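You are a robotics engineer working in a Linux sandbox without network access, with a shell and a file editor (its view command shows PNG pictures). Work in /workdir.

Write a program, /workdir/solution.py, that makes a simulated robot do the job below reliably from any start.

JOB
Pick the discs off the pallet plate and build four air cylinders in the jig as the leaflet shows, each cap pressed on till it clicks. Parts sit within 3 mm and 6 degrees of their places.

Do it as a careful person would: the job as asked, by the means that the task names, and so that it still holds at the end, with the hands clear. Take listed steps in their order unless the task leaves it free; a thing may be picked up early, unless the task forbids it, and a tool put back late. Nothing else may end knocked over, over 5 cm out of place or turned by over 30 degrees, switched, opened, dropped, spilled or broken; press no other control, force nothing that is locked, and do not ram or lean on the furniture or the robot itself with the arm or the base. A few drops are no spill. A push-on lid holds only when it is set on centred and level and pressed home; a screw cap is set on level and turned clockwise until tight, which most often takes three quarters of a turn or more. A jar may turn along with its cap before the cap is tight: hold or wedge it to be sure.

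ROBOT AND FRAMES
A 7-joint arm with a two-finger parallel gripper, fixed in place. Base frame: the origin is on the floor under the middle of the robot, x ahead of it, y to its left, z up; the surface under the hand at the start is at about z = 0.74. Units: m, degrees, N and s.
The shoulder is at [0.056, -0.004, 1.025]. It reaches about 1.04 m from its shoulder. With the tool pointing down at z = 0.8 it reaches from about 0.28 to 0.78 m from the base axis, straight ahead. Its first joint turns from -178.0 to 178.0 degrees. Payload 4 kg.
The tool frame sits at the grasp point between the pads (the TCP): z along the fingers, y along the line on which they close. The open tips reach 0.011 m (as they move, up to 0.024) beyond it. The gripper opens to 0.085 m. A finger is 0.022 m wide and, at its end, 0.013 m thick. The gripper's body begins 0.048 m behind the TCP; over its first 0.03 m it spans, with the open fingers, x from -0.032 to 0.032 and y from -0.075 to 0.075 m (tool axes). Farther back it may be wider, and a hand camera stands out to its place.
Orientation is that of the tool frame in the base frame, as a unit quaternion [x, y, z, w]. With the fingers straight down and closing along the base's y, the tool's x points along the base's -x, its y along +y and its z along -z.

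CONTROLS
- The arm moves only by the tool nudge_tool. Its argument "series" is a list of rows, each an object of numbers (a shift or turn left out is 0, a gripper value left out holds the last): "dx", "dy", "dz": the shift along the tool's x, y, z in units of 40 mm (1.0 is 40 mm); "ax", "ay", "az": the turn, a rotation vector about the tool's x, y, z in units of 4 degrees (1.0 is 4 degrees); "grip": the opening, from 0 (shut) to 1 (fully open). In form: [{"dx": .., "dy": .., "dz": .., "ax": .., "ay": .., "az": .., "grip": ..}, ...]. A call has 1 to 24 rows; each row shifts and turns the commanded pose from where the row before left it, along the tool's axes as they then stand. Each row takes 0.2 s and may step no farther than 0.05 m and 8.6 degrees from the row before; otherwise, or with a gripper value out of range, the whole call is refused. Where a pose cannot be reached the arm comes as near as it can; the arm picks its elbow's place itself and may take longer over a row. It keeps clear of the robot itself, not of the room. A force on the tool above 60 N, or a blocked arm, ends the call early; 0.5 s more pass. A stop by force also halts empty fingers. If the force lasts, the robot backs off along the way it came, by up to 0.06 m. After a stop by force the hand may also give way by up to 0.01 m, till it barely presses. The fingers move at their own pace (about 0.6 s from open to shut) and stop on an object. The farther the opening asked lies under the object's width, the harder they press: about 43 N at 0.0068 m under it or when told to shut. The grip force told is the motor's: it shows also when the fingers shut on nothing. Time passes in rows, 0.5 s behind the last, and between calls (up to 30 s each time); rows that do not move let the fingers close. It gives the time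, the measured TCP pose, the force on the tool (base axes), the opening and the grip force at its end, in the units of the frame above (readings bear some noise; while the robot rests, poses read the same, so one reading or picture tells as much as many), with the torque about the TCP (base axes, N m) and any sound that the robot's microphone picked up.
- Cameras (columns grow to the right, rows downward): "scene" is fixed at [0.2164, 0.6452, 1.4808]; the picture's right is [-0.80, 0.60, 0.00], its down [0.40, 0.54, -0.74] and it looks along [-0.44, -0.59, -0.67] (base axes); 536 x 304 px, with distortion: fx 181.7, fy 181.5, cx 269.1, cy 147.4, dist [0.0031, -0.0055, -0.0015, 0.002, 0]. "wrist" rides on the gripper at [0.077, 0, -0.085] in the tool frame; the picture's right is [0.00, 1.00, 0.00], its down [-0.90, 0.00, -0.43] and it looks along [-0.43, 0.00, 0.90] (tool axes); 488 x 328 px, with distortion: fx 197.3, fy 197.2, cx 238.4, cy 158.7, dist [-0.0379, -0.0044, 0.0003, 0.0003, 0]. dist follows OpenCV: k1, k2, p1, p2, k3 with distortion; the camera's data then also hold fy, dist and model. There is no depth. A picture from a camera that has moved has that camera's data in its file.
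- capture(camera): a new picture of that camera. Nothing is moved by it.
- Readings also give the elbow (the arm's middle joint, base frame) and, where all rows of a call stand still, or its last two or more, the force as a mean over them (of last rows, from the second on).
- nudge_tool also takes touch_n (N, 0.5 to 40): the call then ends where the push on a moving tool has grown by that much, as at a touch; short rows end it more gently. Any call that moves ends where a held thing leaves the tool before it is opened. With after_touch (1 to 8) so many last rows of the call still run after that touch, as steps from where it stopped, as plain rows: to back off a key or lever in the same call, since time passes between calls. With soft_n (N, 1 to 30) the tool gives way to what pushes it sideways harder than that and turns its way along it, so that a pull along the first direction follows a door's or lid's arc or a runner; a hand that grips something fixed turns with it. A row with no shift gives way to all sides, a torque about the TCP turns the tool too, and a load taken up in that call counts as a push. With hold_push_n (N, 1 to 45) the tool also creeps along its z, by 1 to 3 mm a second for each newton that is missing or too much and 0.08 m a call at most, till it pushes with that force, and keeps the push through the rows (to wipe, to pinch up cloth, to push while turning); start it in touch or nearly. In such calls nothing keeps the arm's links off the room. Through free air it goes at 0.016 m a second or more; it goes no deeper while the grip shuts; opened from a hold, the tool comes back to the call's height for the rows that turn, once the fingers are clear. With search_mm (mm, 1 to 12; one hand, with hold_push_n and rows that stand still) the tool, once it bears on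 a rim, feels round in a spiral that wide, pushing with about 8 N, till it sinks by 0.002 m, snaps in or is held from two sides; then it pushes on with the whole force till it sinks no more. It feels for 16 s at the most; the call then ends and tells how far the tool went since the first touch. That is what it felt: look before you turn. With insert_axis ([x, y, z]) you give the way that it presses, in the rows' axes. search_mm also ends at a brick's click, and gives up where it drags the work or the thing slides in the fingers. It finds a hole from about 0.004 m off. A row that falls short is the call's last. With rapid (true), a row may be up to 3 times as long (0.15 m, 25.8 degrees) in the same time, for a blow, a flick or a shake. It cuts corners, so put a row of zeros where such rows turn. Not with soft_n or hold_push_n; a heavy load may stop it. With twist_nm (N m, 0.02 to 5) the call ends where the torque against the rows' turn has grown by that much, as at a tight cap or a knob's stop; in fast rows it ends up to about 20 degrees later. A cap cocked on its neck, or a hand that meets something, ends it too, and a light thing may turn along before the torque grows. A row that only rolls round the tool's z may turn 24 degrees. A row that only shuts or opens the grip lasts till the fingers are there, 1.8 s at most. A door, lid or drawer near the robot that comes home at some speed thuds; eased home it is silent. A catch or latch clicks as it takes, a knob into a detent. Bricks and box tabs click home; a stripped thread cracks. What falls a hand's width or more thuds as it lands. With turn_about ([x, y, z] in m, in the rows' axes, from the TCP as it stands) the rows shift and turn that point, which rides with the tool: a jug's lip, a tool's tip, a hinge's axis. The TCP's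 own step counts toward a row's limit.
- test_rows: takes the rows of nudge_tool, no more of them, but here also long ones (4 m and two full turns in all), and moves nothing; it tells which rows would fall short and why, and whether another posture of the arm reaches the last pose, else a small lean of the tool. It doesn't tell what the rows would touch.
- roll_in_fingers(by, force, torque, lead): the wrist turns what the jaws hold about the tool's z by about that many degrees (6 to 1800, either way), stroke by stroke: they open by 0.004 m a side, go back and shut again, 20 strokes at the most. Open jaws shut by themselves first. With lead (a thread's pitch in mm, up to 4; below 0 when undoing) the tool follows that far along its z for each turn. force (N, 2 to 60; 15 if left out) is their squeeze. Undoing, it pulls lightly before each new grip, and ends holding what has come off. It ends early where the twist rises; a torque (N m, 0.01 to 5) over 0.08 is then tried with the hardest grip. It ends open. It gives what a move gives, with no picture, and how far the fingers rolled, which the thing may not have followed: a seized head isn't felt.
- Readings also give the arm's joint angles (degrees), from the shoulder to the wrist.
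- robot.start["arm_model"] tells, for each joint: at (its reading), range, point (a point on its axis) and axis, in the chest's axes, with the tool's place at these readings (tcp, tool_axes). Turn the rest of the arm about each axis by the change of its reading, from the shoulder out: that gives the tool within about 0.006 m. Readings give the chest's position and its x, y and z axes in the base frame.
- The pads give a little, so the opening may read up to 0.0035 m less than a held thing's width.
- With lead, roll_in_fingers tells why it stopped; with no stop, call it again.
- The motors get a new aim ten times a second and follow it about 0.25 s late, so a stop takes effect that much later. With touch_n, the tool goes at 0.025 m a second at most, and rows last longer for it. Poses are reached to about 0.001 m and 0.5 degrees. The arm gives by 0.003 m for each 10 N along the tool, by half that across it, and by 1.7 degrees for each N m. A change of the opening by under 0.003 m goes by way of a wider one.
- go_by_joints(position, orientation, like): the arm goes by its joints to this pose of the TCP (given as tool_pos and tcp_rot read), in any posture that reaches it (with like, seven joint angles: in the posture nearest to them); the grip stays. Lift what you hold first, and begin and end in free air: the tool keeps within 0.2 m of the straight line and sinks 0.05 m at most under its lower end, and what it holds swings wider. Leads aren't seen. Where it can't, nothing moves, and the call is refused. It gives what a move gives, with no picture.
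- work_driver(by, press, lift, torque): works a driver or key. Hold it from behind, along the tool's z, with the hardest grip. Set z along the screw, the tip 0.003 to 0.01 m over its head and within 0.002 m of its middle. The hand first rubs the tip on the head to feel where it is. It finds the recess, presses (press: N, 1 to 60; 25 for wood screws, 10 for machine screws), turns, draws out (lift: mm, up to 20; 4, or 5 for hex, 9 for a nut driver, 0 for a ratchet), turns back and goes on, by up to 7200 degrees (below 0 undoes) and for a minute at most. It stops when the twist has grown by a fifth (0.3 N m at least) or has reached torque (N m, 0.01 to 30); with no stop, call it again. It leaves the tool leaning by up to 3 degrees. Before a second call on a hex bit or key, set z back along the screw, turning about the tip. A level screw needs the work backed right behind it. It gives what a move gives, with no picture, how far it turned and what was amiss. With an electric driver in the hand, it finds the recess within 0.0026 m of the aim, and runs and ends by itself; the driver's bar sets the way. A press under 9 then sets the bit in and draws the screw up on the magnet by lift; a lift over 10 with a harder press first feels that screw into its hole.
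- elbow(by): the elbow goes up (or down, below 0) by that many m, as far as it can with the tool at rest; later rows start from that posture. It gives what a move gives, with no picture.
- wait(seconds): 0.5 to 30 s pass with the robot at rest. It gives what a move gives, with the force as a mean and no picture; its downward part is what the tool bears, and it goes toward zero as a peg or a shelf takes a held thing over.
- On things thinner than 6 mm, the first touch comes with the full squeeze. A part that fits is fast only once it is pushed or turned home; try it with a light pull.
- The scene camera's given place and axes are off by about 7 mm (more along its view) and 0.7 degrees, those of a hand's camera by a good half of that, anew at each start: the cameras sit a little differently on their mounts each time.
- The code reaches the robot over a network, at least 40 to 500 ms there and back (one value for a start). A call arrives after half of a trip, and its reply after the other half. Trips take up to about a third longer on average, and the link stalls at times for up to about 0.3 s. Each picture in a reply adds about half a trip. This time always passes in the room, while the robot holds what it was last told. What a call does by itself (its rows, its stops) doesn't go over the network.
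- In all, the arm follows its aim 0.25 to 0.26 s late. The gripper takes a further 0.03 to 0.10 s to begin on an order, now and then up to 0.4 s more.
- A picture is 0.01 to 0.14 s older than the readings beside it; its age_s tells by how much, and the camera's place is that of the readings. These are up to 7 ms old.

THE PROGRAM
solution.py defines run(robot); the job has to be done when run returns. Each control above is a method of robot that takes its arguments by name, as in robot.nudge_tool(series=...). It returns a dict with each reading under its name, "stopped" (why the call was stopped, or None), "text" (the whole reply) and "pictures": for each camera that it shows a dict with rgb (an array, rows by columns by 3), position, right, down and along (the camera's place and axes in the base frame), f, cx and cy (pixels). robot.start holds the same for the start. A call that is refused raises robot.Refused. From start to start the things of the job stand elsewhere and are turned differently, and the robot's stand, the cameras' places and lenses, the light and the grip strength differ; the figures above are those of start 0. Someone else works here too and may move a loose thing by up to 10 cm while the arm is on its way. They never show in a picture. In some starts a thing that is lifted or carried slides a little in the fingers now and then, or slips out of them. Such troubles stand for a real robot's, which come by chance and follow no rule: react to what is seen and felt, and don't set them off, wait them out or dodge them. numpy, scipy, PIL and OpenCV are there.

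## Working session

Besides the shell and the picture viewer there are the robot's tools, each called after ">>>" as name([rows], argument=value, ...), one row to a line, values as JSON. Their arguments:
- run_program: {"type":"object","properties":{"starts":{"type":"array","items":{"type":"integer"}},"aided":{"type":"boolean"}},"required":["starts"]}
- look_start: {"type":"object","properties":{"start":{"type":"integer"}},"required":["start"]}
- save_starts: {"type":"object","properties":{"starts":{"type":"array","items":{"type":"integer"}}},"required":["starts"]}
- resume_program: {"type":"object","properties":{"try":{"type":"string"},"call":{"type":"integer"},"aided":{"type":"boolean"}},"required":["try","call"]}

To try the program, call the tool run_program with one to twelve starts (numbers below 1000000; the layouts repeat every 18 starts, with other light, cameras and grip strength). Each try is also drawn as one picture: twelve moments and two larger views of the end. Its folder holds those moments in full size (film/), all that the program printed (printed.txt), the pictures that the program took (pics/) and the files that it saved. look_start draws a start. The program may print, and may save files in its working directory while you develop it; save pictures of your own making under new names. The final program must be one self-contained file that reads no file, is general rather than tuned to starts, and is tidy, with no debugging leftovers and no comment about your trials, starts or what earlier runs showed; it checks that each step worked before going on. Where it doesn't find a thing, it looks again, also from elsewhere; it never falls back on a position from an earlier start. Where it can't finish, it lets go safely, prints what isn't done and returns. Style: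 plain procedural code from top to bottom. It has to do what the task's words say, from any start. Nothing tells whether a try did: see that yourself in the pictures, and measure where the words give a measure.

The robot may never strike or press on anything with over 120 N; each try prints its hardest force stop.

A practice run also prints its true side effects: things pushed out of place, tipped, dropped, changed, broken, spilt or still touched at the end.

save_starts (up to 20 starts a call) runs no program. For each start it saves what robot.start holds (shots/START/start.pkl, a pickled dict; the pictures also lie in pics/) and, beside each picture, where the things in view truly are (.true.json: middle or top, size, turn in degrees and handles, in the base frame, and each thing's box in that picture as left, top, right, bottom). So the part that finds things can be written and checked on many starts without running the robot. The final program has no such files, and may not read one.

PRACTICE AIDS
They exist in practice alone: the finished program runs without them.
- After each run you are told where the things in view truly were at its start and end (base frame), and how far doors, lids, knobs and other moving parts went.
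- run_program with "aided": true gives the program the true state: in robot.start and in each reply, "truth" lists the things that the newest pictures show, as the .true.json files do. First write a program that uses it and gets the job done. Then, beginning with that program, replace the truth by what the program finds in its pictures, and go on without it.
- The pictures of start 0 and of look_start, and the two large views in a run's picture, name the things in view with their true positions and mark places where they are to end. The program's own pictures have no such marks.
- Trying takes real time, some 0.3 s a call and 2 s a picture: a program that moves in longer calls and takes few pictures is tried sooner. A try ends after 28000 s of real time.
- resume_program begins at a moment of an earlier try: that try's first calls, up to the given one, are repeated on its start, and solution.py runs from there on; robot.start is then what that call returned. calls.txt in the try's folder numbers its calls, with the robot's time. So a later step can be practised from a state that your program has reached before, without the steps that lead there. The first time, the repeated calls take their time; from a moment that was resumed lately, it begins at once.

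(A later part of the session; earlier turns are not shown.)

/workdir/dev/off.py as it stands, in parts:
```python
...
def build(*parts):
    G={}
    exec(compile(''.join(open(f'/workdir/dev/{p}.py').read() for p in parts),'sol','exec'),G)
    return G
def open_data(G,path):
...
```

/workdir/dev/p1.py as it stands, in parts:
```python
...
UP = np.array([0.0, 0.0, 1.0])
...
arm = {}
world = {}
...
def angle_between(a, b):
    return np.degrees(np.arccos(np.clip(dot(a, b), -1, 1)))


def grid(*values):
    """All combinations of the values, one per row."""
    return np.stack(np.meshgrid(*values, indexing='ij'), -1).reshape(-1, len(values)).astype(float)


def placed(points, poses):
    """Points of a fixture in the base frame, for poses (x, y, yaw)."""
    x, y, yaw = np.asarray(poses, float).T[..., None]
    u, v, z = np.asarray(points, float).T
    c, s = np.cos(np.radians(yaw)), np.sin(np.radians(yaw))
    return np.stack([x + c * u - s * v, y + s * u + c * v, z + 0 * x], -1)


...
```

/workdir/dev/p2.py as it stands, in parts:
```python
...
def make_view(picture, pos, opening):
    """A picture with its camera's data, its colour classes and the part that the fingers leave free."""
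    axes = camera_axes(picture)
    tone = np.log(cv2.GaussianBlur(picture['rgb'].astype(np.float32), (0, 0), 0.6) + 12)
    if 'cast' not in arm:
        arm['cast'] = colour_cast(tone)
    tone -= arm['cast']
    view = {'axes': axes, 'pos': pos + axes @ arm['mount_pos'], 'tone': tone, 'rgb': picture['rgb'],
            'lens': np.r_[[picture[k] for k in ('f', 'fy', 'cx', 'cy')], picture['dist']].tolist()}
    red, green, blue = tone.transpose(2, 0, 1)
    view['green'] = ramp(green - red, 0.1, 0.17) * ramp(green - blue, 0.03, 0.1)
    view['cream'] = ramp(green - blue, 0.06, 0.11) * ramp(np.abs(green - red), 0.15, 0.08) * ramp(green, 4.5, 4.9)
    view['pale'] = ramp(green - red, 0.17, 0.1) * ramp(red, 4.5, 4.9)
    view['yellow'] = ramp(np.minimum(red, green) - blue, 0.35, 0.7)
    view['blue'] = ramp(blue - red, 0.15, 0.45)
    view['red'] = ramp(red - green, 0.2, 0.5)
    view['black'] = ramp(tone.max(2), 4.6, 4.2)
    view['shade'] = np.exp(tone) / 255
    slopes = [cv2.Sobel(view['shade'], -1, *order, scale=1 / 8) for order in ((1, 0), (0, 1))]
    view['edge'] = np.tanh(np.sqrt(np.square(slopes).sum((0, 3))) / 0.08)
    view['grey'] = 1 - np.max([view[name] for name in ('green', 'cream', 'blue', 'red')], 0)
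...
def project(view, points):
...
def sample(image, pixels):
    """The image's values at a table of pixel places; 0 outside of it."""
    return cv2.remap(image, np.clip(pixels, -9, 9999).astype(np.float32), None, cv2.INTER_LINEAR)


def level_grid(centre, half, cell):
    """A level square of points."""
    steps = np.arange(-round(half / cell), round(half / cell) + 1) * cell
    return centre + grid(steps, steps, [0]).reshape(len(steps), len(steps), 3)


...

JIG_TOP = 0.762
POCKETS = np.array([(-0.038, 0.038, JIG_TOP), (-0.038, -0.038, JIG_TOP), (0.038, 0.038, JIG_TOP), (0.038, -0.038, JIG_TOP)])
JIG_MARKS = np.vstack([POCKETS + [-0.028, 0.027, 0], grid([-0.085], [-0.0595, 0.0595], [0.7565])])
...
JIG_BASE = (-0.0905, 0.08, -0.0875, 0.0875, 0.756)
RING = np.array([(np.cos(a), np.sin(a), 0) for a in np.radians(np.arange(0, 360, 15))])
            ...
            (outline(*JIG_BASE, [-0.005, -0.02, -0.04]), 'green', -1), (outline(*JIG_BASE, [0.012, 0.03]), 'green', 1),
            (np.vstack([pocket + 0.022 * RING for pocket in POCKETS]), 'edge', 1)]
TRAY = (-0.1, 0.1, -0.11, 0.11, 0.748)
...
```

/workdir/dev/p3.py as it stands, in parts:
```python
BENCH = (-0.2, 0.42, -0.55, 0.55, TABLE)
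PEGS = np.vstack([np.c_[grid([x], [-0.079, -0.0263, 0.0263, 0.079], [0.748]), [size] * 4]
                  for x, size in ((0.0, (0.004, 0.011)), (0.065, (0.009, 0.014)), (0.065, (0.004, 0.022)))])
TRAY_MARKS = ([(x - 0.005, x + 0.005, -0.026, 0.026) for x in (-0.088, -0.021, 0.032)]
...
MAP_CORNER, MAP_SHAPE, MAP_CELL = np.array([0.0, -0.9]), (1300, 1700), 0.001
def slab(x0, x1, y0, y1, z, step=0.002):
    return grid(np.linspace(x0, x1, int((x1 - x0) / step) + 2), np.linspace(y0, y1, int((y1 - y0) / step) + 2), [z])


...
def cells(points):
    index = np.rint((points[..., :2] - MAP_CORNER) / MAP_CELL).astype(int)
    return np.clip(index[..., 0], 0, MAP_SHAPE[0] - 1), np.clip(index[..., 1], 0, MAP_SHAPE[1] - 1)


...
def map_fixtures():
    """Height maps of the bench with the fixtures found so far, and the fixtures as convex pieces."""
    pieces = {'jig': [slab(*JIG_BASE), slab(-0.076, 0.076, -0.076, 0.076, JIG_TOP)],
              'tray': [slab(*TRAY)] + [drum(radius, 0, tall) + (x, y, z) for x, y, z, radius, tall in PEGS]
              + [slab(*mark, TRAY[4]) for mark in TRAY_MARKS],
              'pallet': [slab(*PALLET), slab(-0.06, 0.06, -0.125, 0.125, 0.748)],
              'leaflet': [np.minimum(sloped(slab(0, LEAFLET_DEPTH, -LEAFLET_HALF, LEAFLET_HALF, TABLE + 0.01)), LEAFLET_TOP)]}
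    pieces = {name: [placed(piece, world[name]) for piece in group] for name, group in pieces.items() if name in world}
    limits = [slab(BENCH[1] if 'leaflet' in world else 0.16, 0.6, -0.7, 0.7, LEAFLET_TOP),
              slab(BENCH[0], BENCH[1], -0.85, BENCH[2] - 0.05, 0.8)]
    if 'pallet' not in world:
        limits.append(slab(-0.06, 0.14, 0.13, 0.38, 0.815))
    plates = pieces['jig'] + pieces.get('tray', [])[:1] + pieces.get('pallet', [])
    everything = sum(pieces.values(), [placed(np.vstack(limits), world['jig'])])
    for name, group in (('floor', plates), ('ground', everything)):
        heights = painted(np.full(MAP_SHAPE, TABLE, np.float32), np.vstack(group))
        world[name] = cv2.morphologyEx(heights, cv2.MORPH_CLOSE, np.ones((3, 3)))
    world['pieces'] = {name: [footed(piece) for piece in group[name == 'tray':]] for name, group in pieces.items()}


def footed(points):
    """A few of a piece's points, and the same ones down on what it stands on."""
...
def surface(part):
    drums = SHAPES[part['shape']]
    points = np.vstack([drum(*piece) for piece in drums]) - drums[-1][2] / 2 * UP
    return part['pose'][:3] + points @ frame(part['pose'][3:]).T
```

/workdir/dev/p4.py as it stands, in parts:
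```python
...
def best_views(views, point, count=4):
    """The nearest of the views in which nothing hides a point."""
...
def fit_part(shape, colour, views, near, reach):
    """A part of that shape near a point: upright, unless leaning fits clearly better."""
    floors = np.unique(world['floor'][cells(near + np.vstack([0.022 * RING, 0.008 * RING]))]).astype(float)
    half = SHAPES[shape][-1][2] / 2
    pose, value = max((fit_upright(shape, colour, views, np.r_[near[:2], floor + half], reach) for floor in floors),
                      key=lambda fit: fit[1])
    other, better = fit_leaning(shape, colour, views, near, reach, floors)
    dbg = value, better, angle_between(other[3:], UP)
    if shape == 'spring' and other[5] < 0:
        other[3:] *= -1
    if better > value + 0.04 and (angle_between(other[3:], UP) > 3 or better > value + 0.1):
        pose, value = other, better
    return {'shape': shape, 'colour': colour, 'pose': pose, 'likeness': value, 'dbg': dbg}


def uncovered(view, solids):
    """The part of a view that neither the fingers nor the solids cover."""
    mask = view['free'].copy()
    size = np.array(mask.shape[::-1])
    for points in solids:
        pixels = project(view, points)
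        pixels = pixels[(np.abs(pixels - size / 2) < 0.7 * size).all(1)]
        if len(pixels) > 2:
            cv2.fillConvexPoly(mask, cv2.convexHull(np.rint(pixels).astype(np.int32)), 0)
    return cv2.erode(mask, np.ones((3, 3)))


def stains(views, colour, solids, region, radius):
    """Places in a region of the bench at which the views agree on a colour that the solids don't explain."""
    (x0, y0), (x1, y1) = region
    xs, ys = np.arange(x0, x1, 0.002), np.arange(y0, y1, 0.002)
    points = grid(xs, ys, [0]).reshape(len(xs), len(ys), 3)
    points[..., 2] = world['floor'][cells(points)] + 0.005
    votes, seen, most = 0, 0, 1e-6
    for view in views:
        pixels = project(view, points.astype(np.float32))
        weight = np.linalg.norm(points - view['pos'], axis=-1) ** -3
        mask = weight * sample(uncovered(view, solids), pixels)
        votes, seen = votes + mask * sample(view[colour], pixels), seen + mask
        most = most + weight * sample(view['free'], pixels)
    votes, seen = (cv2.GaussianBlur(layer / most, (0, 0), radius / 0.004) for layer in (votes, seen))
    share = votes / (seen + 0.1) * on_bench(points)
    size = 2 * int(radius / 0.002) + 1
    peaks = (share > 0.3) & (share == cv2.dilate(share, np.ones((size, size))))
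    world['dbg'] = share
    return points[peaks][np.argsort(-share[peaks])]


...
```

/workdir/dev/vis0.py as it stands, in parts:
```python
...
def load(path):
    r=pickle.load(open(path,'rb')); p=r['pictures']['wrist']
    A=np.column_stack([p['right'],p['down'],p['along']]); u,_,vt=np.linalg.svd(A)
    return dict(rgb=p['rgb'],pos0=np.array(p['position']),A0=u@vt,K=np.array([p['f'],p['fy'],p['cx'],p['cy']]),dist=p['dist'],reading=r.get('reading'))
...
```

```bash
cd /workdir && cat dev/collect2.py; cat dev/t3.py; cat dev/t13.py; cat dev/t12.py; head -60 v/log.txt
```

```text
import pickle
_mv = make_view
def make_view(picture, pos, opening):
    v = _mv(picture, pos, opening); v['raw'] = dict(picture=picture, pos=pos, opening=opening); return v
def raw(v):
    return [raw(x) for x in v] if isinstance(v, list) else v['raw']
TRUTH = []
def capture(robot):
    note(robot.wait(seconds=0.5))
    r = robot.capture(camera='wrist')
    T = r['truth']; T = T['things'] if isinstance(T, dict) else T
    for t in T:
        if not any(u['name'] == t['name'] and np.linalg.norm(np.subtract(u['centre'], t['centre'])) < 0.004 for u in TRUTH): TRUTH.append(t)
    return make_view(r['pictures']['wrist'], arm['pos'], arm['opening'])
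def run(robot):
    arm['heard'] = []; world['parts'] = []
    note(robot.start); set_up_camera(robot.start)
    out = dict(start={k: v for k, v in robot.start.items() if k != 'truth'})
    try:
        go_home(robot)
        home = capture(robot); out['home'] = raw(home)
        J, v = find_fixture([home], JIG_LOOK, ([0.3, -0.35, -30], [0.85, 0.35, 30]))
        world['jig'] = J; map_fixtures()
        at = lambda x, y: placed([(x, y, 0.755)], world['jig'])[0]
        cal = [look(robot, at(0, 0), d, yaw=y) for y, d in ((-90, 0.19), (-115, 0.27), (-35, 0.19), (35, 0.19), (115, 0.19), (90, 0.27))]
        out['cal'] = raw(cal)
        m = calibrate(cal, J)
        J, v = find_fixture(cal, JIG_LOOK, (J - [.02, .02, 3], J + [.02, .02, 3])); world['jig'] = J
        S = [look(robot, at(x, y), 0.25, yaw=90) for x, y in ((0.03, 0.28), (-0.03, 0.13), (-0.05, -0.14), (-0.03, -0.29), (-0.03, -0.44))]
        R = (J - [.3, .6, 30], J + [.4, .6, 30]); sc = []
        for name, L, region in (('tray', TRAY_LOOK, R), ('pallet', PALLET_LOOK, R), ('leaflet', LEAFLET_LOOK, (J + [.1, -.3, -20], J + [.35, .3, 20]))):
            world[name], v = find_fixture(S + cal[1::2], L, region); sc.append(round(float(v), 2))
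        print(round(m, 3), J.round(4), sc, [(world[n] - J * [1, 1, 0]).round(3).tolist() for n in ('tray', 'pallet', 'leaflet')])
        map_fixtures()
        S += [look(robot, at(x, y), 0.24, yaw=yaw) for x, y, yaw in ((0.27, -0.45, 30), (0.27, -0.3, -30), (0.05, -0.4, -90), (0.05, -0.26, -90), (0.1, -0.12, -90), (0.1, 0.1, -90))]
        out['survey'] = raw(S); out['world'] = {k: v for k, v in world.items() if k != 'ground'}
        names = {'cylinder disc': 'disc', 'rod piston': 'piston', 'cylinder cap': 'cap', 'return spring': 'spring'}
        todo = [t for t in TRUTH if t['name'] in names]
        world['parts'] = [dict(shape=names[t['name']], pose=np.r_[t['centre'], UP]) for t in todo]
        out['close'] = []
        while todo:
            t = min(todo, key=lambda t: np.linalg.norm(t['centre'] - arm['pos'])); todo.remove(t)
            V = []
            for k in range(2 if t['name'] == 'cylinder disc' else 3):
                V.append(look(robot, np.array(t['centre']), 0.16, V))
            out['close'].append(dict(truth=t, views=raw(V)))
    except Trouble as e:
        print('TROUBLE', e, arm['pos'])
    out['truth'] = TRUTH
    print(len(out.get('close', [])), 'parts')
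    pickle.dump(out, open('data.pkl', 'wb'))
exec(open('/workdir/dev/off.py').read())
G=build('p1','p2','p3'); globals().update(G)
cache=pickle.load(open('dev/cache.pkl','rb')) if len(sys.argv)>1 else {}
for p in sorted(glob.glob('runs/*/data.pkl')):
    if p<'runs/013' or p in cache or p=='runs/014_start43/data.pkl': continue
    d=open_data(G,p); T=truth_jig(d)
    world['jig'],v0=find_fixture([d['home']],JIG_LOOK,([0.3,-0.35,-30],[0.85,0.35,30]))
    t=time.time(); m=calibrate(d['cal']); J,v=find_fixture(d['cal'],JIG_LOOK,world['jig']+np.outer([-1,1],[.005,.005,2]))
    print(p[9:16],'%.2f %.1fs'%(v0,time.time()-t),m,np.array(arm.get('dbg',[0,0])[1:]).round(2),(arm['mount_error']*[1e3,1e3,1e3,57,57,57]).round(1),((J-T)*[1e3,1e3,1]).round(1),end=' ')
    R=(J-[.3,.6,30],J+[.4,.6,30]); W={'jig':J}
    for name,L,region in (('tray',TRAY_LOOK,R),('pallet',PALLET_LOOK,R),('leaflet',LEAFLET_LOOK,(J+[.1,-.3,-20],J+[.35,.3,20]))):
        W[name],v=find_fixture(d['survey'][:5]+d['cal'][1::2],L,region); print('%.2f'%v,end=' ')
    print(((arm['dbg'][0]-placed(JIG_MARKS,T))[:4,:2].mean(0)*1000).round(1) if m else ''); cache[p]=(arm['mount_error'],W)
pickle.dump(cache,open('dev/cache.pkl','wb'))
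exec(open('/workdir/dev/off.py').read())
G=build('p1','p2','p3','p4'); globals().update(G)
cache=pickle.load(open('dev/cache.pkl','rb')); I=[]
for p in list(cache)[int(sys.argv[1]):int(sys.argv[2])]:
    d=open_data(G,p); arm['mount_error']=cache[p][0]; world.update(cache[p][1]); map_fixtures(); J=world['jig']
    V=d['survey']+d['cal']; R=(J[:2]+[-.2,-.55],J[:2]+[.42,.4]); t=time.time(); P=world['pieces']
    TT=[x for x in d['truth'] if x['name'] in('rod piston','return spring','cylinder cap')]; TC=np.array([x['centre'] for x in TT])
    caps=[fit_part('cap','blue',best_views(V,h),h,0.008) for h in stains(V,'blue',P['leaflet'],R,0.02)]
    print(p,'caps',' '.join('%.2f(%.1f)'%(c['likeness'],np.linalg.norm(TC-c['pose'][:3],axis=1).min()*1e3) for c in caps))
    H=stains(V,'odd',sum(P.values(),[])+[surface(c)[::7] for c in caps],R,0.008); S=world['dbg']; o=[]
    for h in H:
        W=best_views(V,h)
        if not W: continue
        k=np.linalg.norm(TC[:,:2]-h[:2],axis=1); T=TT[k.argmin()]; nm=T['name'][:5]+str(T['tilt']) if k.min()<0.015 else '-'
        f=[fit_part(s,'grey',W,h,0.008) for s in('piston','spring')]
        o.append('%s sh%.2f P%.2f S%.2f'%(nm,S[tuple(np.rint((h[:2]-R[0])/.002).astype(int))],f[0]['likeness'],f[1]['likeness']))
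    print('  ',' | '.join(o),'%.0fs'%(time.time()-t))
exec(open('/workdir/dev/off.py').read())
G=build('p1','p2','p3','p4'); globals().update(G)
cache=pickle.load(open('dev/cache.pkl','rb')); I=[]
for p in list(cache)[:6]:
    d=open_data(G,p); arm['mount_error']=cache[p][0]; world.update(cache[p][1]); map_fixtures(); J=world['jig']
    V=d['survey']+d['cal']; R=(J[:2]+[-.2,-.55],J[:2]+[.42,.4]); t=time.time()
    H=stains(V,'odd',sum(world['pieces'].values(),[]),R,0.008); print(len(H),time.time()-t)
    im=cv2.cvtColor((world['dbg']*255).astype(np.uint8),cv2.COLOR_GRAY2BGR)
    for h in H: cv2.circle(im,tuple(((h[:2]-R[0])/.002).astype(int)[::-1].tolist()),1,(0,0,255),-1)
    for T in d['truth']:
        if T['name']=='return spring': cv2.circle(im,tuple(((T['centre'][:2]-R[0])/.002).astype(int)[::-1].tolist()),9,(0,255,0),1)
    I.append(im[:305,:470])
cv2.imwrite('v/x.png',np.vstack([np.hstack(I[:3]),np.hstack(I[3:])]))
0 [0.348, -0.2966, 1.058] [0.0, 1.0, 0.0, 0.0] (328, 488, 3) 197.3 [0.2164 0.6452 1.4808] [-0.0, 0.0002, 1.0249] [-45.9, 14.6, 0.1, 87.2, 0.0, 78.2, -134.0]
1 [0.4398, -0.1338, 1.0614] [0.0, 1.0, 0.0, 0.0] (328, 488, 3) 197.3 [ 0.0548 -0.6453  1.3218] [-0.0001, 0.0, 1.0248] [-0.8, 13.2, 24.1, 89.4, -5.5, 78.6, -154.6]
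2 [0.5099, -0.1878, 0.9866] [0.0, 1.0, 0.0, 0.0] (328, 488, 3) 197.3 [ 0.0512 -0.4952  1.4799] [0.0002, -0.0001, 1.0248] [1.6, 30.0, 39.6, 83.4, -19.4, 73.5, -140.4]
3 [0.3302, 0.2628, 1.0517] [0.0, 1.0, 0.0, 0.0] (328, 488, 3) 197.3 [ 0.4011 -0.644   1.321 ] [0.0001, 0.0001, 1.0248] [39.9, 10.1, -5.0, 94.4, 0.9, 75.6, 135.0]
4 [0.4555, 0.0629, 1.0344] [0.0, 1.0, 0.0, 0.0] (328, 488, 3) 197.3 [ 0.0543 -0.6444  1.3223] [-0.0, 0.0001, 1.0248] [-34.7, 25.3, -64.2, 91.5, 23.2, 77.9, 147.7]
5 [0.5333, -0.1038, 0.987] [0.0, 1.0, 0.0, 0.0] (328, 488, 3) 197.3 [0.052  0.6439 1.4812] [0.0, -0.0, 1.0249] [14.4, 30.5, 43.7, 84.0, -21.4, 74.0, -148.9]
6 [0.4361, -0.1457, 1.0749] [0.0, 1.0, 0.0, 0.0] (328, 488, 3) 197.3 [0.0498 0.4937 1.3212] [0.0001, -0.0001, 1.0247] [-3.2, 12.9, 23.4, 87.2, -5.2, 80.9, -153.1]
7 [0.4188, 0.1896, 1.0746] [0.001, 1.0, 0.0, 0.0] (328, 488, 3) 197.3 [0.0513 0.6427 1.3229] [-0.0001, -0.0001, 1.0248] [2.9, 16.0, -33.3, 85.2, 8.8, 81.4, 143.4]
8 [0.5356, -0.0926, 0.9965] [0.0, 1.0, 0.0, 0.0] (328, 488, 3) 197.3 [ 0.0574 -0.6491  1.323 ] [0.0, -0.0001, 1.0248] [14.3, 29.4, 41.1, 82.9, -19.5, 75.0, -151.8]
9 [0.2322, 0.397, 1.0562] [0.001, 1.0, 0.0, 0.0] (328, 488, 3) 197.3 [ 0.0569 -0.498   1.3225] [0.0, -0.0001, 1.025] [65.0, 17.2, -2.0, 84.0, 0.6, 78.7, 113.0]
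10 [0.4638, -0.1191, 1.0391] [0.0, 1.0, 0.0, 0.0] (328, 488, 3) 197.3 [ 0.2223 -0.4945  1.3208] [0.0001, -0.0001, 1.0247] [20.1, 20.3, 51.6, 90.0, -16.1, 77.6, -146.7]
11 [0.3955, 0.3136, 1.0088] [0.0, 1.0, 0.0, 0.0] (328, 488, 3) 197.3 [ 0.2208 -0.4942  1.3208] [-0.0, 0.0002, 1.025] [37.3, 22.7, -8.3, 85.2, 3.3, 72.3, 134.1]
12 [0.4755, -0.0263, 1.0754] [0.001, 1.0, 0.0, 0.001] (328, 488, 3) 197.3 [ 0.4045 -0.6454  1.4813] [-0.0001, -0.0001, 1.0249] [125.8, -42.9, 82.9, 85.8, 43.0, 97.8, 141.8]
13 [0.4814, 0.1395, 1.0291] [0.001, 1.0, 0.0, 0.0] (328, 488, 3) 197.3 [ 0.398  -0.6459  1.4796] [-0.0001, -0.0, 1.0247] [-14.3, 27.4, -50.9, 84.5, 21.5, 78.2, 142.1]
14 [0.4434, -0.2739, 1.0673] [0.0, 1.0, 0.0, 0.0] (328, 488, 3) 197.3 [0.0538 0.4967 1.4799] [0.0, -0.0001, 1.0248] [-19.2, 22.9, 25.9, 75.4, -9.9, 83.9, -135.6]
15 [0.4006, 0.3305, 1.0031] [0.0, 1.0, 0.0, 0.0] (328, 488, 3) 197.3 [ 0.4037 -0.4961  1.4802] [-0.0001, -0.0001, 1.0248] [38.7, 24.9, -8.0, 82.8, 3.5, 72.5, 132.9]
16 [0.322, 0.3282, 1.0525] [0.0, 1.0, 0.0, 0.0] (328, 488, 3) 197.3 [ 0.0544 -0.6451  1.4816] [0.0, -0.0, 1.0247] [49.6, 15.7, -2.2, 86.8, 0.6, 77.5, 128.1]
17 [0.4167, 0.1944, 1.056] [0.0, 1.0, 0.0, 0.0] (328, 488, 3) 197.3 [ 0.0537 -0.6437  1.3228] [-0.0, 0.0002, 1.0248] [2.0, 17.0, -35.6, 88.0, 10.0, 78.2, 141.5]
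--- 0
   ('cylinder cap', (0.404, -0.23, 0.744)) [0.04, 0.04, 0.008] 95.0 0 [0.74, 0.748]
   ('cylinder cap', (0.583, -0.305, 0.752)) [0.04, 0.04, 0.008] -87.0 0 [0.748, 0.756]
   ('cylinder cap', (0.651, -0.447, 0.744)) [0.04, 0.04, 0.008] 175.0 0 [0.74, 0.748]
   ('cylinder cap', (0.661, -0.214, 0.75)) [0.04, 0.04, 0.008] -103.0 27 [0.735, 0.764]
   ('cylinder disc', (0.509, 0.157, 0.798)) [0.04, 0.04, 0.025] -90.0 0 [0.786, 0.811]
   ('cylinder disc', (0.509, 0.283, 0.798)) [0.04, 0.04, 0.025] -90.0 0 [0.786, 0.811]
   ('cylinder disc', (0.571, 0.157, 0.797)) [0.04, 0.04, 0.022] -90.0 0 [0.786, 0.808]
   ('cylinder disc', (0.571, 0.283, 0.798)) [0.04, 0.04, 0.025] -90.0 0 [0.786, 0.811]
   ('return spring', (0.541, -0.437, 0.745)) [0.015, 0.015, 0.011] -75.0 0 [0.74, 0.751]
   ('return spring', (0.603, -0.15, 0.745)) [0.015, 0.015, 0.011] 177.0 0 [0.74, 0.751]
   ('rod piston', (0.38, -0.377, 0.755)) [0.029, 0.029, 0.031] -112.0 0 [0.74, 0.771]
   ('rod piston', (0.465, -0.28, 0.763)) [0.029, 0.029, 0.031] 112.0 0 [0.748, 0.779]
   ('rod piston', (0.51, -0.366, 0.763)) [0.029, 0.029, 0.031] -151.0 0 [0.748, 0.779]
   ('rod piston', (0.527, -0.301, 0.763)) [0.029, 0.029, 0.031] -59.0 0 [0.748, 0.779]
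--- 1
   ('cylinder cap', (0.519, -0.33, 0.744)) [0.04, 0.04, 0.008] -168.0 0 [0.74, 0.748]
   ('cylinder cap', (0.688, -0.137, 0.752)) [0.04, 0.04, 0.008] 114.0 0 [0.748, 0.756]
   ('cylinder cap', (0.765, -0.293, 0.749)) [0.04, 0.04, 0.008] -33.0 20 [0.735, 0.762]
   ('cylinder cap', (0.773, -0.041, 0.744)) [0.04, 0.04, 0.008] -32.0 0 [0.74, 0.748]
   ('cylinder disc', (0.609, 0.207, 0.798)) [0.04, 0.04, 0.025] -90.0 0 [0.786, 0.811]
   ('cylinder disc', (0.609, 0.333, 0.798)) [0.04, 0.04, 0.025] -90.0 0 [0.786, 0.811]
   ('cylinder disc', (0.671, 0.207, 0.797)) [0.04, 0.04, 0.022] -90.0 0 [0.786, 0.808]
   ('cylinder disc', (0.671, 0.333, 0.798)) [0.04, 0.04, 0.025] -90.0 0 [0.786, 0.811]
   ('return spring', (0.453, -0.021, 0.745)) [0.015, 0.015, 0.011] 167.0 0 [0.74, 0.751]
   ('return spring', (0.58, -0.219, 0.753)) [0.015, 0.015, 0.011] -148.0 0 [0.748, 0.759]
   ('return spring', (0.687, -0.238, 0.753)) [0.015, 0.015, 0.011] -42.0 0 [0.748, 0.759]
   ('rod piston', (0.468, -0.076, 0.755)) [0.029, 0.029, 0.031] 91.0 0 [0.74, 0.771]
   ('rod piston', (0.497, -0.211, 0.755)) [0.029, 0.029, 0.031] 3.0 0 [0.74, 0.771]
   ('rod piston', (0.611, -0.32, 0.763)) [0.029, 0.029, 0.031] -141.0 0 [0.748, 0.779]
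   ('rod piston', (0.641, -0.199, 0.763)) [0.029, 0.029, 0.031] 173.0 0 [0.748, 0.779]
--- 2
   ('cylinder cap', (0.42, -0.245, 0.744)) [0.04, 0.04, 0.008] -7.0 0 [0.74, 0.748]
   ('cylinder cap', (0.569, -0.056, 0.744)) [0.04, 0.04, 0.008] -28.0 0 [0.74, 0.748]
   ('cylinder cap', (0.618, 0.019, 0.744)) [0.04, 0.04, 0.008] -139.0 0 [0.74, 0.748]
   ('cylinder cap', (0.627, -0.358, 0.744)) [0.04, 0.04, 0.008] 94.0 0 [0.74, 0.748]
   ('cylinder disc', (0.509, 0.257, 0.798)) [0.04, 0.04, 0.025] -90.0 0 [0.786, 0.811]
   ('cylinder disc', (0.509, 0.383, 0.798)) [0.04, 0.04, 0.025] -90.0 0 [0.786, 0.811]
   ('cylinder disc', (0.571, 0.257, 0.797)) [0.04, 0.04, 0.022] -90.0 0 [0.786, 0.808]
   ('cylinder disc', (0.571, 0.383, 0.798)) [0.04, 0.04, 0.025] -90.0 0 [0.786, 0.811]
   ('return spring', (0.456, -0.181, 0.753)) [0.015, 0.015, 0.011] 32.0 0 [0.748, 0.759]
   ('return spring', (0.564, -0.309, 0.747)) [0.015, 0.015, 0.011] 178.0 90 [0.738, 0.757]
```

View /workdir/start0/pics/000_scene.png

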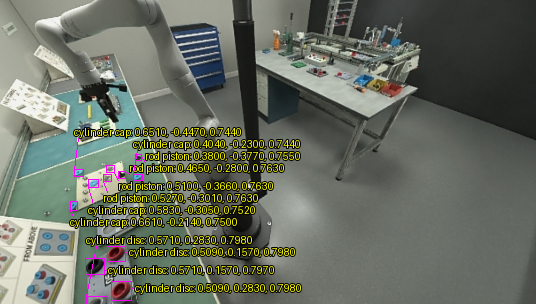

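```bash
cd /workdir && ls v | head -100; ls runs/014_start32; ls shots | head -40
```

```text
a.txt
all0.png
all1.png
all2.png
b.txt
log.txt
s0.png
s1.png
s2.png
s3.png
w0.png
w1.png
w2.png
w3.png
x.png
y.png
y0.png
y1.png
calls.txt
data.pkl
film
film.png
pics
printed.txt
solution.py
0
1
10
11
12
13
14
15
16
17
2
3
4
5
6
7
8
9
```

```bash
cd /workdir && python3 - <<'E'
import re,ast
L=open('v/log.txt').read().split('--- ')[1:]
for blk in L:
    lines=blk.strip().split('\n'); n=lines[0]; D=[]; o=[]
    for l in lines[1:]:
        m=re.match(r"\s*\('([a-z ]+)', \(([^)]*)\)\) \[([^\]]*)\] (\S+) (\S+) \[([^\]]*)\]",l)
        if not m: continue
        nm=m.group(1); p=[float(x) for x in m.group(2).split(',')]
        if 'disc' in nm: D.append(p)
        else: o.append((nm.split()[1][0],p,m.group(5)))
    if not D: print(n,'no discs'); continue
    J=(min(d[0] for d in D)-0.009,min(d[1] for d in D)-0.187)
    print(n,'J(%.2f,%.2f)'%J,' '.join('%s(%d,%d,%d%s)'%(k,(p[0]-J[0])*1e3,(p[1]-J[1])*1e3,(p[2]-.74)*1e3,'' if t=='0' else ',T'+t) for k,p,t in o))
E
```

```text
0 J(0.50,-0.03) c(-95,-200,4) c(82,-275,12) c(151,-417,4) c(161,-184,10,T27) s(41,-407,5) s(102,-120,5) p(-120,-347,15) p(-34,-250,23) p(10,-335,23) p(27,-271,23)
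1 J(0.60,0.02) c(-80,-350,4) c(87,-157,12) c(165,-312,9,T20) c(173,-60,4) s(-146,-40,5) s(-20,-239,13) s(87,-258,13) p(-131,-95,15) p(-102,-230,15) p(11,-339,23) p(41,-219,23)
2 J(0.50,0.07) c(-80,-315,4) c(68,-126,4) c(118,-51,4) c(127,-428,4) s(-43,-251,13) s(63,-379,7,T90) s(66,-198,13) s(94,35,5) p(8,-399,15) p(45,-254,23) p(148,-135,15) p(221,-320,15)
3 J(0.55,-0.03) c(-122,-122,4) c(-66,-379,4) c(133,-20,4) c(142,103,4) s(-142,-103,5) s(33,-197,13) s(56,-248,13) s(170,-117,5) p(-17,-307,23) p(37,-319,23) p(88,-106,15) p(197,-395,15)
4 J(0.50,0.02) c(-97,2,15,T50) c(75,-256,12) c(153,-89,4) c(206,-285,4) p(40,250,27) s(-40,-277,13) s(10,-173,13) s(84,-111,5) p(-161,-163,15) p(-17,-382,20,T26) p(146,-283,23) p(159,-22,15)Traceback (most recent call last):
  File "<stdin>", line 10, in <module>
IndexError: list index out of range
```

```bash
cd /workdir && cat > dev/t15.py <<'E'
exec(open('/workdir/dev/off.py').read())
G=build('p1','p2','p3','p4'); globals().update(G)
cache=pickle.load(open('dev/cache.pkl','rb')); I=[]
print(list(cache))
p=list(cache)[2]
d=open_data(G,p); arm['mount_error']=cache[p][0]; world.update(cache[p][1]); J=world['jig']
V=d['cal'][:2]+d['survey'][:7]
cv2.imwrite('v/x.png',np.vstack([np.hstack([v['rgb'][...,::-1] for v in V[k:k+3]]) for k in (0,3,6)]))
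E
python3 dev/t15.py
```

```text
['runs/013_start30/data.pkl', 'runs/013_start31/data.pkl', 'runs/014_start32/data.pkl', 'runs/014_start35/data.pkl', 'runs/014_start38/data.pkl', 'runs/014_start40/data.pkl', 'runs/014_start42/data.pkl', 'runs/014_start44/data.pkl', 'runs/014_start47/data.pkl']
```

```bash
cd /workdir && cat > dev/lay.py <<'E'
import re,ast
L=open('v/log.txt').read().split('--- ')[1:]
LAY={}
for blk in L:
    lines=blk.strip().split('\n'); n=lines[0]; D=[]; o=[]
    for l in lines[1:]:
        m=re.match(r"\s*\('([a-z ]+)', \(([^)]*)\)\) \[([^\]]*)\] (\S+) (\S+) \[([^\]]*)\]",l)
        if not m: continue
        nm=m.group(1); p=[float(x) for x in m.group(2).split(',')]
        if 'disc' in nm: D.append(p)
        elif len(nm.split())>1 and nm.split()[1] in('cap','piston','spring'): o.append((nm.split()[1][0],p,m.group(5)))
    if not D: print(n,'no discs'); continue
    J=(min(d[0] for d in D)-0.009,min(d[1] for d in D)-0.187)
    LAY[n]=J,o
    if __name__=='__main__': print(n,'J(%.2f,%.2f)'%J,' '.join('%s(%d,%d,%d%s)'%(k,(p[0]-J[0])*1e3,(p[1]-J[1])*1e3,(p[2]-.74)*1e3,'' if t=='0' else ',T'+t) for k,p,t in o))
E
python3 dev/lay.py | tail -14
```

```text
4 J(0.50,0.02) c(-97,2,15,T50) c(75,-256,12) c(153,-89,4) c(206,-285,4) s(-40,-277,13) s(10,-173,13) s(84,-111,5) p(-161,-163,15) p(-17,-382,20,T26) p(146,-283,23) p(159,-22,15)
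5 J(0.50,0.02) c(-65,-137,4) c(40,-275,13,T6) c(61,-194,16,T17) c(193,-284,4) s(-121,-301,5) s(-13,-281,13) s(133,-218,13) p(72,-420,15) p(129,-435,15) p(140,87,15) p(147,-104,15)
6 J(0.55,0.02) c(-95,-227,4) c(-15,96,14,T46) c(94,-35,9,T24) c(121,-404,4) s(-99,-376,5) s(-4,-309,13) s(33,-403,5) p(-93,-435,15) p(-39,-162,23) p(80,-273,23) p(152,-94,15)
7 J(0.45,-0.08) c(-99,18,14,T49) c(-53,-288,9,T22) c(212,-303,4) s(48,-306,13) s(93,-25,5) s(181,-396,5) p(-138,-284,15) p(70,-210,23) p(134,-50,15) p(136,-111,15)
8 J(0.65,-0.03) c(-38,-284,12) c(78,-190,12) c(122,-5,4) c(137,62,7,T14) s(-81,-162,5) s(114,69,5) s(214,-225,5) p(-156,-9,15) p(-21,-123,15) p(83,-112,15) p(277,-345,15)
9 J(0.45,0.07) c(-101,-208,4) c(-87,-383,4) c(0,-435,4) c(175,-347,4) s(-73,120,5) s(30,-291,13) s(53,-414,5) p(-135,-122,15) p(14,-244,23) p(91,-227,23) p(177,-170,15)
10 J(0.45,0.02) c(-60,-193,6,T8) c(73,-238,13,T6) c(89,-387,6,T7) c(92,-319,12) s(-163,-112,5) s(-113,-127,5) s(-82,-368,5) s(152,-159,13) p(-148,-306,15) p(120,40,15) p(135,-86,15) p(260,-241,15)
11 J(0.55,0.07) c(-26,-98,13,T42) c(46,-420,4) c(144,47,4) c(200,-259,4) s(-161,-201,5) s(-142,0,5) s(-3,-214,13) s(157,-126,5) p(-144,-106,15) p(28,-303,23) p(68,-207,23) p(155,-55,15)
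12 J(0.60,0.02) c(-79,-271,4) c(-59,-192,6,T8) c(166,-77,4) c(184,-396,4) s(140,79,5) p(-54,-343,20,T33) p(-6,-131,15) p(13,-245,23) p(298,-281,15)
13 J(0.60,0.07) c(-87,-91,14,T46) c(36,-291,13,T6) c(164,89,4) c(200,-327,4) s(107,-431,5) s(141,28,5) s(254,-273,5) p(-139,-334,15) p(41,-210,23) p(100,-123,15) p(133,-12,15)
14 J(0.60,0.02) c(-25,-121,4) c(40,-34,21,T4) c(58,-260,12) c(150,-382,8,T19) s(36,-203,13) s(109,38,5) s(157,36,5) p(49,-407,15) p(147,-100,15) p(200,-195,15) p(264,-218,15)
15 J(0.55,0.12) c(52,-364,12) c(104,-112,4) c(115,7,4) c(151,-399,4) s(-78,-106,5) s(11,-154,13) s(229,-256,5) s(267,-311,5) p(-125,-360,15) p(-91,-278,15) p(-39,-243,23) p(-15,-364,23)
16 J(0.50,0.07) c(-30,-203,12) c(19,-289,12) c(82,-385,6,T8) c(129,-79,4) s(-119,-78,5) s(-17,-120,5) s(-14,-350,13) s(217,-341,5) p(-153,45,15) p(89,-219,23) p(112,-159,23) p(175,-250,15)
17 J(0.60,-0.08) c(-59,-333,6,T8) c(4,-197,12) c(30,-270,12) c(148,82,4) s(-51,-391,5) s(62,-192,13) s(169,-350,7,T90) p(-137,-212,15) p(-132,-62,15) p(30,-385,15) p(108,-136,15)
```

View /workdir/v/x.png

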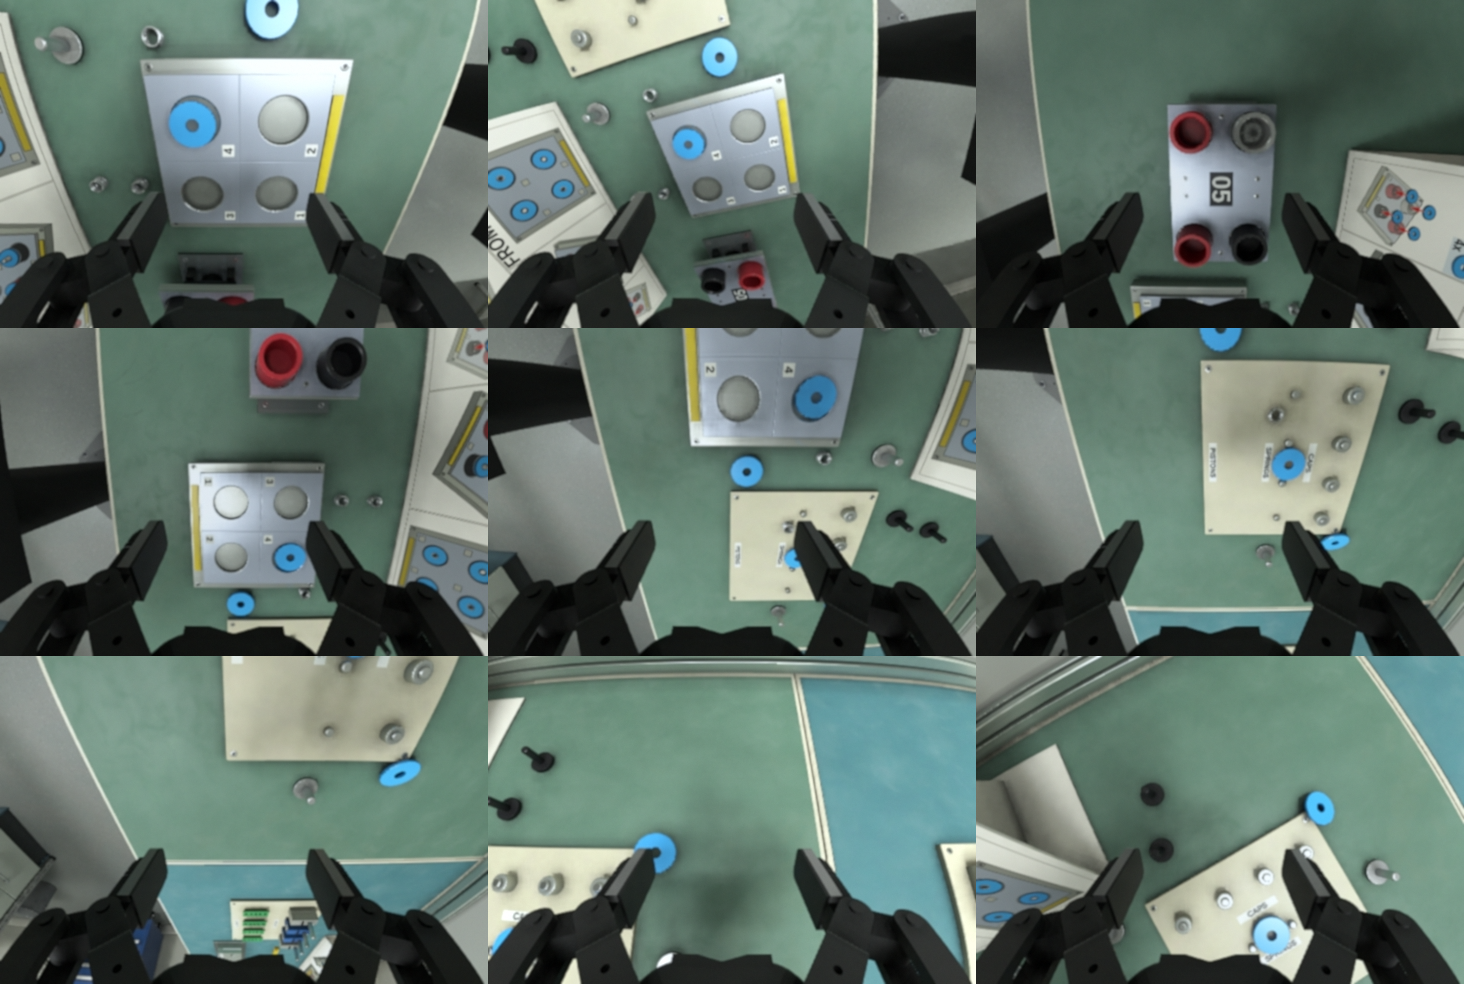

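```bash
cd /workdir && python3 - <<'E'
import re
p=open('dev/p2.py').read()
p=p.replace("""'tone': tone, 'rgb': picture['rgb'],
            'lens'""","""'tone': tone, 'rgb': picture['rgb'],
            'source': (picture, pos, opening), 'lens'""")
p=p.replace("""    view['pale'] =""","""    if 'tray' in world:
        view['cream'] *= covered(view, [placed(slab(*TRAY, 0.01), world['tray'])])
    view['pale'] =""")
p=p.replace("""def level_grid(""","""def covered(view, solids):
    \"\"\"The part of a view that convex solids, given by their points, cover.\"\"\"
    mask = np.zeros(view['tone'].shape[:2], np.float32)
    size = np.array(mask.shape[::-1])
    for points in solids:
        pixels = project(view, points)
        pixels = pixels[(np.abs(pixels - size / 2) < 0.7 * size).all(1)]
        if len(pixels) > 2:
            cv2.fillConvexPoly(mask, cv2.convexHull(np.rint(pixels).astype(np.int32)), 1)
    return cv2.dilate(mask, np.ones((3, 3)))


def level_grid(""")
open('dev/p2.py','w').write(p)
p=open('dev/p3.py').read()
p=p.replace("""PEGS = np.vstack([np.c_[grid([x], [-0.079, -0.0263, 0.0263, 0.079], [0.748]), [size] * 4]
                  for x, size in ((0.0, (0.004, 0.011)), (0.065, (0.009, 0.014)), (0.065, (0.004, 0.022)))])""",
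"""PEGS = np.vstack([np.c_[grid([x], [-0.078, -0.026, 0.026, 0.078], [0.748]), [size] * 4]
                  for x, size in ((0.001, (0.0048, 0.006)), (0.064, (0.009, 0.011)), (0.064, (0.005, 0.016)))])""")
p=p.replace("""        world[name] = cv2.morphologyEx(heights, cv2.MORPH_CLOSE, np.ones((3, 3)))
""","""        world[name] = cv2.morphologyEx(heights, cv2.MORPH_CLOSE, np.ones((3, 3)))
    for pocket in placed(POCKETS, world['jig']):
        hollow = level_grid(pocket, POCKET_RADIUS, MAP_CELL / 2)
        world['floor'][cells(hollow[np.linalg.norm(hollow - pocket, axis=-1) < POCKET_RADIUS])] = JIG_BASE[4]
""")
open('dev/p3.py','w').write(p)
p=open('dev/p2.py').read()
p=p.replace("JIG_TOP = 0.762\n","JIG_TOP, POCKET_RADIUS = 0.762, 0.022\n").replace("pocket + 0.022 * RING","pocket + POCKET_RADIUS * RING")
open('dev/p2.py','w').write(p)
p=open('dev/p4.py').read()
a=p.index("def uncovered"); b=p.index("def stains")
p=p[:a]+p[b:]
p=p.replace("mask = weight * sample(uncovered(view, solids), pixels)","mask = weight * sample(view['free'] * (1 - covered(view, solids)), pixels)")
p=p.replace("""    world['dbg'] = share
    return points[peaks][np.argsort(-share[peaks])]""","""    order = np.argsort(-share[peaks])
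    return zip(points[peaks][order], share[peaks][order])""")
p=p.replace("    dbg = value, better, angle_between(other[3:], UP)\n","").replace(", 'dbg': dbg}","}")
open('dev/p4.py','w').write(p)
E
cat > dev/t16.py <<'E'
exec(open('/workdir/dev/off.py').read())
G=build('p1','p2','p3','p4'); globals().update(G)
cache=pickle.load(open('dev/cache.pkl','rb')); I=[]
for p in list(cache)[int(sys.argv[1]):int(sys.argv[2])]:
    d=open_data(G,p); arm['mount_error']=cache[p][0]; world.update(cache[p][1]); map_fixtures(); J=world['jig']
    V=[make_view(*v['source']) for v in d['survey']+d['cal']]; R=(J[:2]+[-.2,-.55],J[:2]+[.42,.4]); t=time.time(); P=world['pieces']
    TT=[x for x in d['truth'] if x['name'] in('rod piston','return spring','cylinder cap')]; TC=np.array([x['centre'] for x in TT])
    caps=[fit_part('cap','blue',best_views(V,h),h,0.008) for h,_ in stains(V,'blue',P['leaflet'],R,0.02)]
    print(p[9:16],'caps',' '.join('%.2f(%.1f)'%(c['likeness'],np.linalg.norm(TC-c['pose'][:3],axis=1).min()*1e3) for c in caps))
    o=[]
    for h,sh in stains(V,'odd',sum(P.values(),[])+[surface(c)[::7] for c in caps],R,0.008):
        W=best_views(V,h)
        if not W: continue
        k=np.linalg.norm(TC[:,:2]-h[:2],axis=1); T=TT[k.argmin()]; nm=T['name'][1]+str(T['tilt']) if k.min()<0.015 else '-(%d,%d)'%tuple((h[:2]-J[:2])*1e3)
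        f=[fit_part(s,'odd',W,h,0.008) for s in('piston','spring')]
        o.append('%s %d P%d S%d'%(nm,sh*100,f[0]['likeness']*100,f[1]['likeness']*100))
    print('  ',' | '.join(o),'%.0fs'%(time.time()-t))
E
(OMP_NUM_THREADS=1 python3 dev/t16.py 0 5 > v/a.txt 2>&1 &  OMP_NUM_THREADS=1 python3 dev/t16.py 5 9 > v/b.txt 2>&1; wait); cat v/a.txt v/b.txt
```

```text
start30 caps 0.46(0.8) 0.48(1.6) 0.46(0.6) 0.47(1.1)
   e0 86 P-1 S43 | e0 84 P10 S36 | e90 82 P15 S35 | o0 82 P51 S30 | o0 80 P33 S29 | e0 80 P4 S45 | -(-43,-329) 73 P19 S27 | -(-47,-173) 69 P18 S28 | o0 66 P25 S22 | -(-41,-355) 61 P19 S25 | -(152,-151) 53 P8 S29 | -(216,214) 53 P9 S30 | -(152,-365) 51 P17 S22 | -(-61,-259) 44 P23 S24 | -(-41,-151) 44 P15 S24 | -(-47,-207) 31 P20 S17 | -(-85,88) 31 P7 S15 28s
start31 caps 0.46(0.9) 0.46(0.9) 0.36(4.6) 0.39(1.2)
   e0 87 P1 S43 | e0 85 P0 S40 | e35 84 P4 S36 | e0 83 P4 S45 | o0 73 P46 S27 | o0 72 P42 S26 | o0 70 P43 S25 | y46 61 P22 S36 | -(78,342) 57 P15 S31 | o0 52 P27 S17 | -(8,342) 50 P34 S42 | -(-157,-335) 50 P42 S19 | -(152,-153) 50 P5 S26 | -(0,380) 49 P27 S36 | y46 47 P20 S29 | -(90,382) 43 P24 S33 | -(-41,-149) 37 P2 S27 | -(152,-365) 37 P3 S20 | -(112,350) 36 P6 S21 | -(220,210) 35 P8 S30 27s
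start32 caps 0.43(8.5) 0.43(0.5) 0.32(1.7) 0.40(1.5)
   e0 82 P2 S42 | e0 82 P4 S40 | o0 81 P46 S30 | e0 81 P7 S39 | e0 80 P2 S40 | o0 75 P44 S27 | -(154,-363) 74 P24 S33 | -(134,-373) 63 P22 S26 | -(216,288) 60 P7 S21 | o0 50 P31 S21 | o0 49 P37 S28 | -(152,-151) 48 P6 S27 | -(-41,-149) 43 P19 S26 | -(-9,-109) 36 P23 S27 | -(-41,-365) 31 P1 S13 | -(164,-103) 30 P30 S10 30s
start35 caps 0.44(1.1) 0.44(2.3) 0.48(0.3) 0.43(0.6)
   e0 87 P5 S31 | o0 84 P48 S42 | e0 84 P0 S44 | e90 82 P6 S29 | o0 81 P48 S42 | e0 78 P16 S42 | o0 77 P40 S20 | o0 66 P45 S23 | o0 62 P22 S19 | -(42,-373) 62 P22 S23 | -(-47,-313) 56 P23 S31 | o0 51 P21 S13 | -(154,-149) 50 P4 S29 | -(152,-365) 49 P15 S18 | -(198,228) 49 P14 S30 | -(-41,-149) 47 P5 S32 | -(-41,-365) 45 P11 S22 | -(412,-544) 43 P27 S36 | -(-47,-347) 38 P25 S13 | -(20,-183) 35 P20 S26 | -(38,-249) 30 P16 S24 28s
start38 caps 0.45(0.7) 0.47(0.5) 0.49(0.6) 0.49(0.2)
   e0 86 P12 S38 | e0 83 P5 S41 | e0 81 P8 S41 | o0 80 P42 S22 | e90 80 P3 S34 | o0 74 P42 S23 | o0 68 P38 S15 | -(134,-143) 62 P41 S25 | o0 56 P27 S22 | -(150,-365) 40 P3 S22 | -(414,-227) 38 P13 S32 | -(-41,-367) 37 P0 S17 | -(414,-542) 36 P20 S30 | -(86,162) 35 P6 S20 | -(26,162) 35 P14 S26 | -(-63,-301) 34 P19 S23 | -(78,-107) 34 P14 S16 | -(-59,-319) 32 P21 S25 | -(86,-141) 32 P18 S21 | -(62,162) 32 P13 S23 | -(-41,-149) 31 P3 S27 | -(80,88) 30 P1 S18 24s
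start40 caps 0.46(1.1) 0.45(0.8) 0.46(0.8) 0.32(0.8)
   o0 85 P50 S40 | e0 84 P8 S35 | e0 83 P4 S40 | e0 82 P7 S46 | e0 82 P11 S40 | o0 73 P44 S29 | -(-1,-371) 63 P27 S22 | o0 61 P29 S19 | -(130,-285) 59 P30 S27 | o26 57 P27 S21 | -(154,-295) 51 P25 S23 | -(152,-151) 44 P6 S26 | -(-95,24) 41 P18 S25 | -(412,-544) 40 P19 S27 | -(-43,-151) 39 P0 S29 | -(150,-365) 39 P3 S24 | -(-25,332) 33 P24 S26 27s
start42 caps 0.49(0.3) 0.50(0.5) 0.47(0.5) 0.40(0.5)
   e0 87 P1 S44 | e0 85 P0 S45 | e0 84 P0 S39 | e0 79 P-1 S41 | o0 75 P46 S26 | o0 69 P36 S28 | o0 68 P36 S23 | o0 62 P48 S24 | o0 61 P48 S31 | -(194,294) 57 P20 S40 | -(4,94) 54 P5 S19 | o0 50 P28 S23 | -(288,296) 45 P14 S26 | -(152,-151) 43 P6 S23 | -(216,294) 43 P14 S40 | -(152,-365) 42 P15 S18 | -(360,300) 39 P39 S28 | -(-91,-207) 39 P23 S29 | -(414,-81) 38 P22 S16 | -(252,296) 38 P13 S26 | -(324,298) 38 P14 S27 | -(-79,-211) 37 P24 S29 | -(84,-15) 32 P10 S23 | -(414,-542) 30 P24 S35 30s
start44 caps 0.40(2.5) 0.46(0.5) 0.53(0.6) 0.48(1.0)
   e0 87 P2 S39 | e0 86 P0 S38 | e0 85 P16 S39 | e0 83 P0 S39 | o0 82 P48 S32 | o0 80 P48 S27 | -(-43,-263) 62 P27 S29 | o0 62 P47 S38 | -(80,342) 58 P20 S34 | -(414,-542) 57 P22 S30 | -(152,-149) 54 P8 S34 | -(94,374) 53 P12 S35 | -(-23,-267) 48 P25 S33 | -(-39,-147) 46 P17 S32 | o0 44 P30 S24 | -(2,376) 43 P26 S39 | -(-41,-365) 39 P4 S18 | -(148,-363) 39 P5 S18 | o0 39 P30 S13 | -(6,342) 36 P27 S44 | -(-192,-544) 31 P31 S42 | -(92,-173) 31 P22 S14 | -(126,-173) 31 P17 S38 38s
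start47 caps 0.47(1.0) 0.44(0.3) 0.45(0.3) 0.42(3.9)
   e0 87 P5 S45 | e0 86 P1 S45 | e0 86 P0 S40 | o0 83 P48 S38 | e0 83 P0 S45 | o0 81 P46 S30 | o0 58 P26 S20 | -(-7,-95) 43 P21 S22 | -(150,-151) 42 P11 S21 | -(150,-367) 41 P0 S22 | -(-41,-149) 38 P3 S27 | o0 35 P31 S20 | o0 35 P32 S8 | o0 34 P31 S8 | -(-41,-367) 31 P-5 S11 | -(410,-546) 30 P28 S37 18s
```

```bash
cd /workdir && cat > dev/t15.py <<'E'
exec(open('/workdir/dev/off.py').read())
G=build('p1','p2','p3','p4'); globals().update(G)
cache=pickle.load(open('dev/cache.pkl','rb')); I=[]
for p in cache: print(p[9:16],[(cache[p][1][k]-cache[p][1]['jig']*[1,1,0]).round(3).tolist() for k in('tray','pallet','leaflet')])
for k in (6,7):
    p=list(cache)[k]
    d=open_data(G,p); arm['mount_error']=cache[p][0]; world.update(cache[p][1]); J=world['jig']; map_fixtures()
    row=[]
    for v in [d['survey'][0],d['cal'][5],d['survey'][3]]:
        m=covered(v,sum(world['pieces'].values(),[])); im=v['rgb'][...,::-1].copy()
        cs,_=cv2.findContours(m.astype(np.uint8),cv2.RETR_LIST,cv2.CHAIN_APPROX_NONE); cv2.drawContours(im,cs,-1,(255,0,255),1); row.append(im)
    I.append(np.hstack(row))
cv2.imwrite('v/x.png',np.vstack(I))
E
python3 dev/t15.py
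```

```text
start30 [[0.055, -0.259, 0.077], [0.04, 0.252, -0.215], [0.218, 0.001, 0.124]]
start31 [[0.054, -0.26, 0.107], [0.04, 0.252, 0.551], [0.22, -0.0, -0.256]]
start32 [[0.054, -0.26, -0.069], [0.04, 0.252, -0.475], [0.206, 0.077, -2.457]]
start35 [[0.054, -0.259, -0.311], [0.039, 0.253, -0.711], [0.21, 0.017, 2.959]]
start38 [[0.054, -0.26, 0.094], [0.04, 0.253, -0.822], [0.21, -0.038, -0.685]]
start40 [[0.054, -0.259, -0.108], [0.04, 0.252, -1.198], [0.212, 0.007, 1.566]]
start42 [[0.053, -0.26, 0.11], [0.04, 0.252, -0.895], [0.198, 0.081, 1.946]]
start44 [[0.055, -0.259, 0.123], [0.039, 0.251, -0.123], [0.203, 0.086, -0.21]]
start47 [[0.053, -0.261, -0.057], [0.039, 0.25, 0.087], [0.21, 0.01, -0.628]]
```

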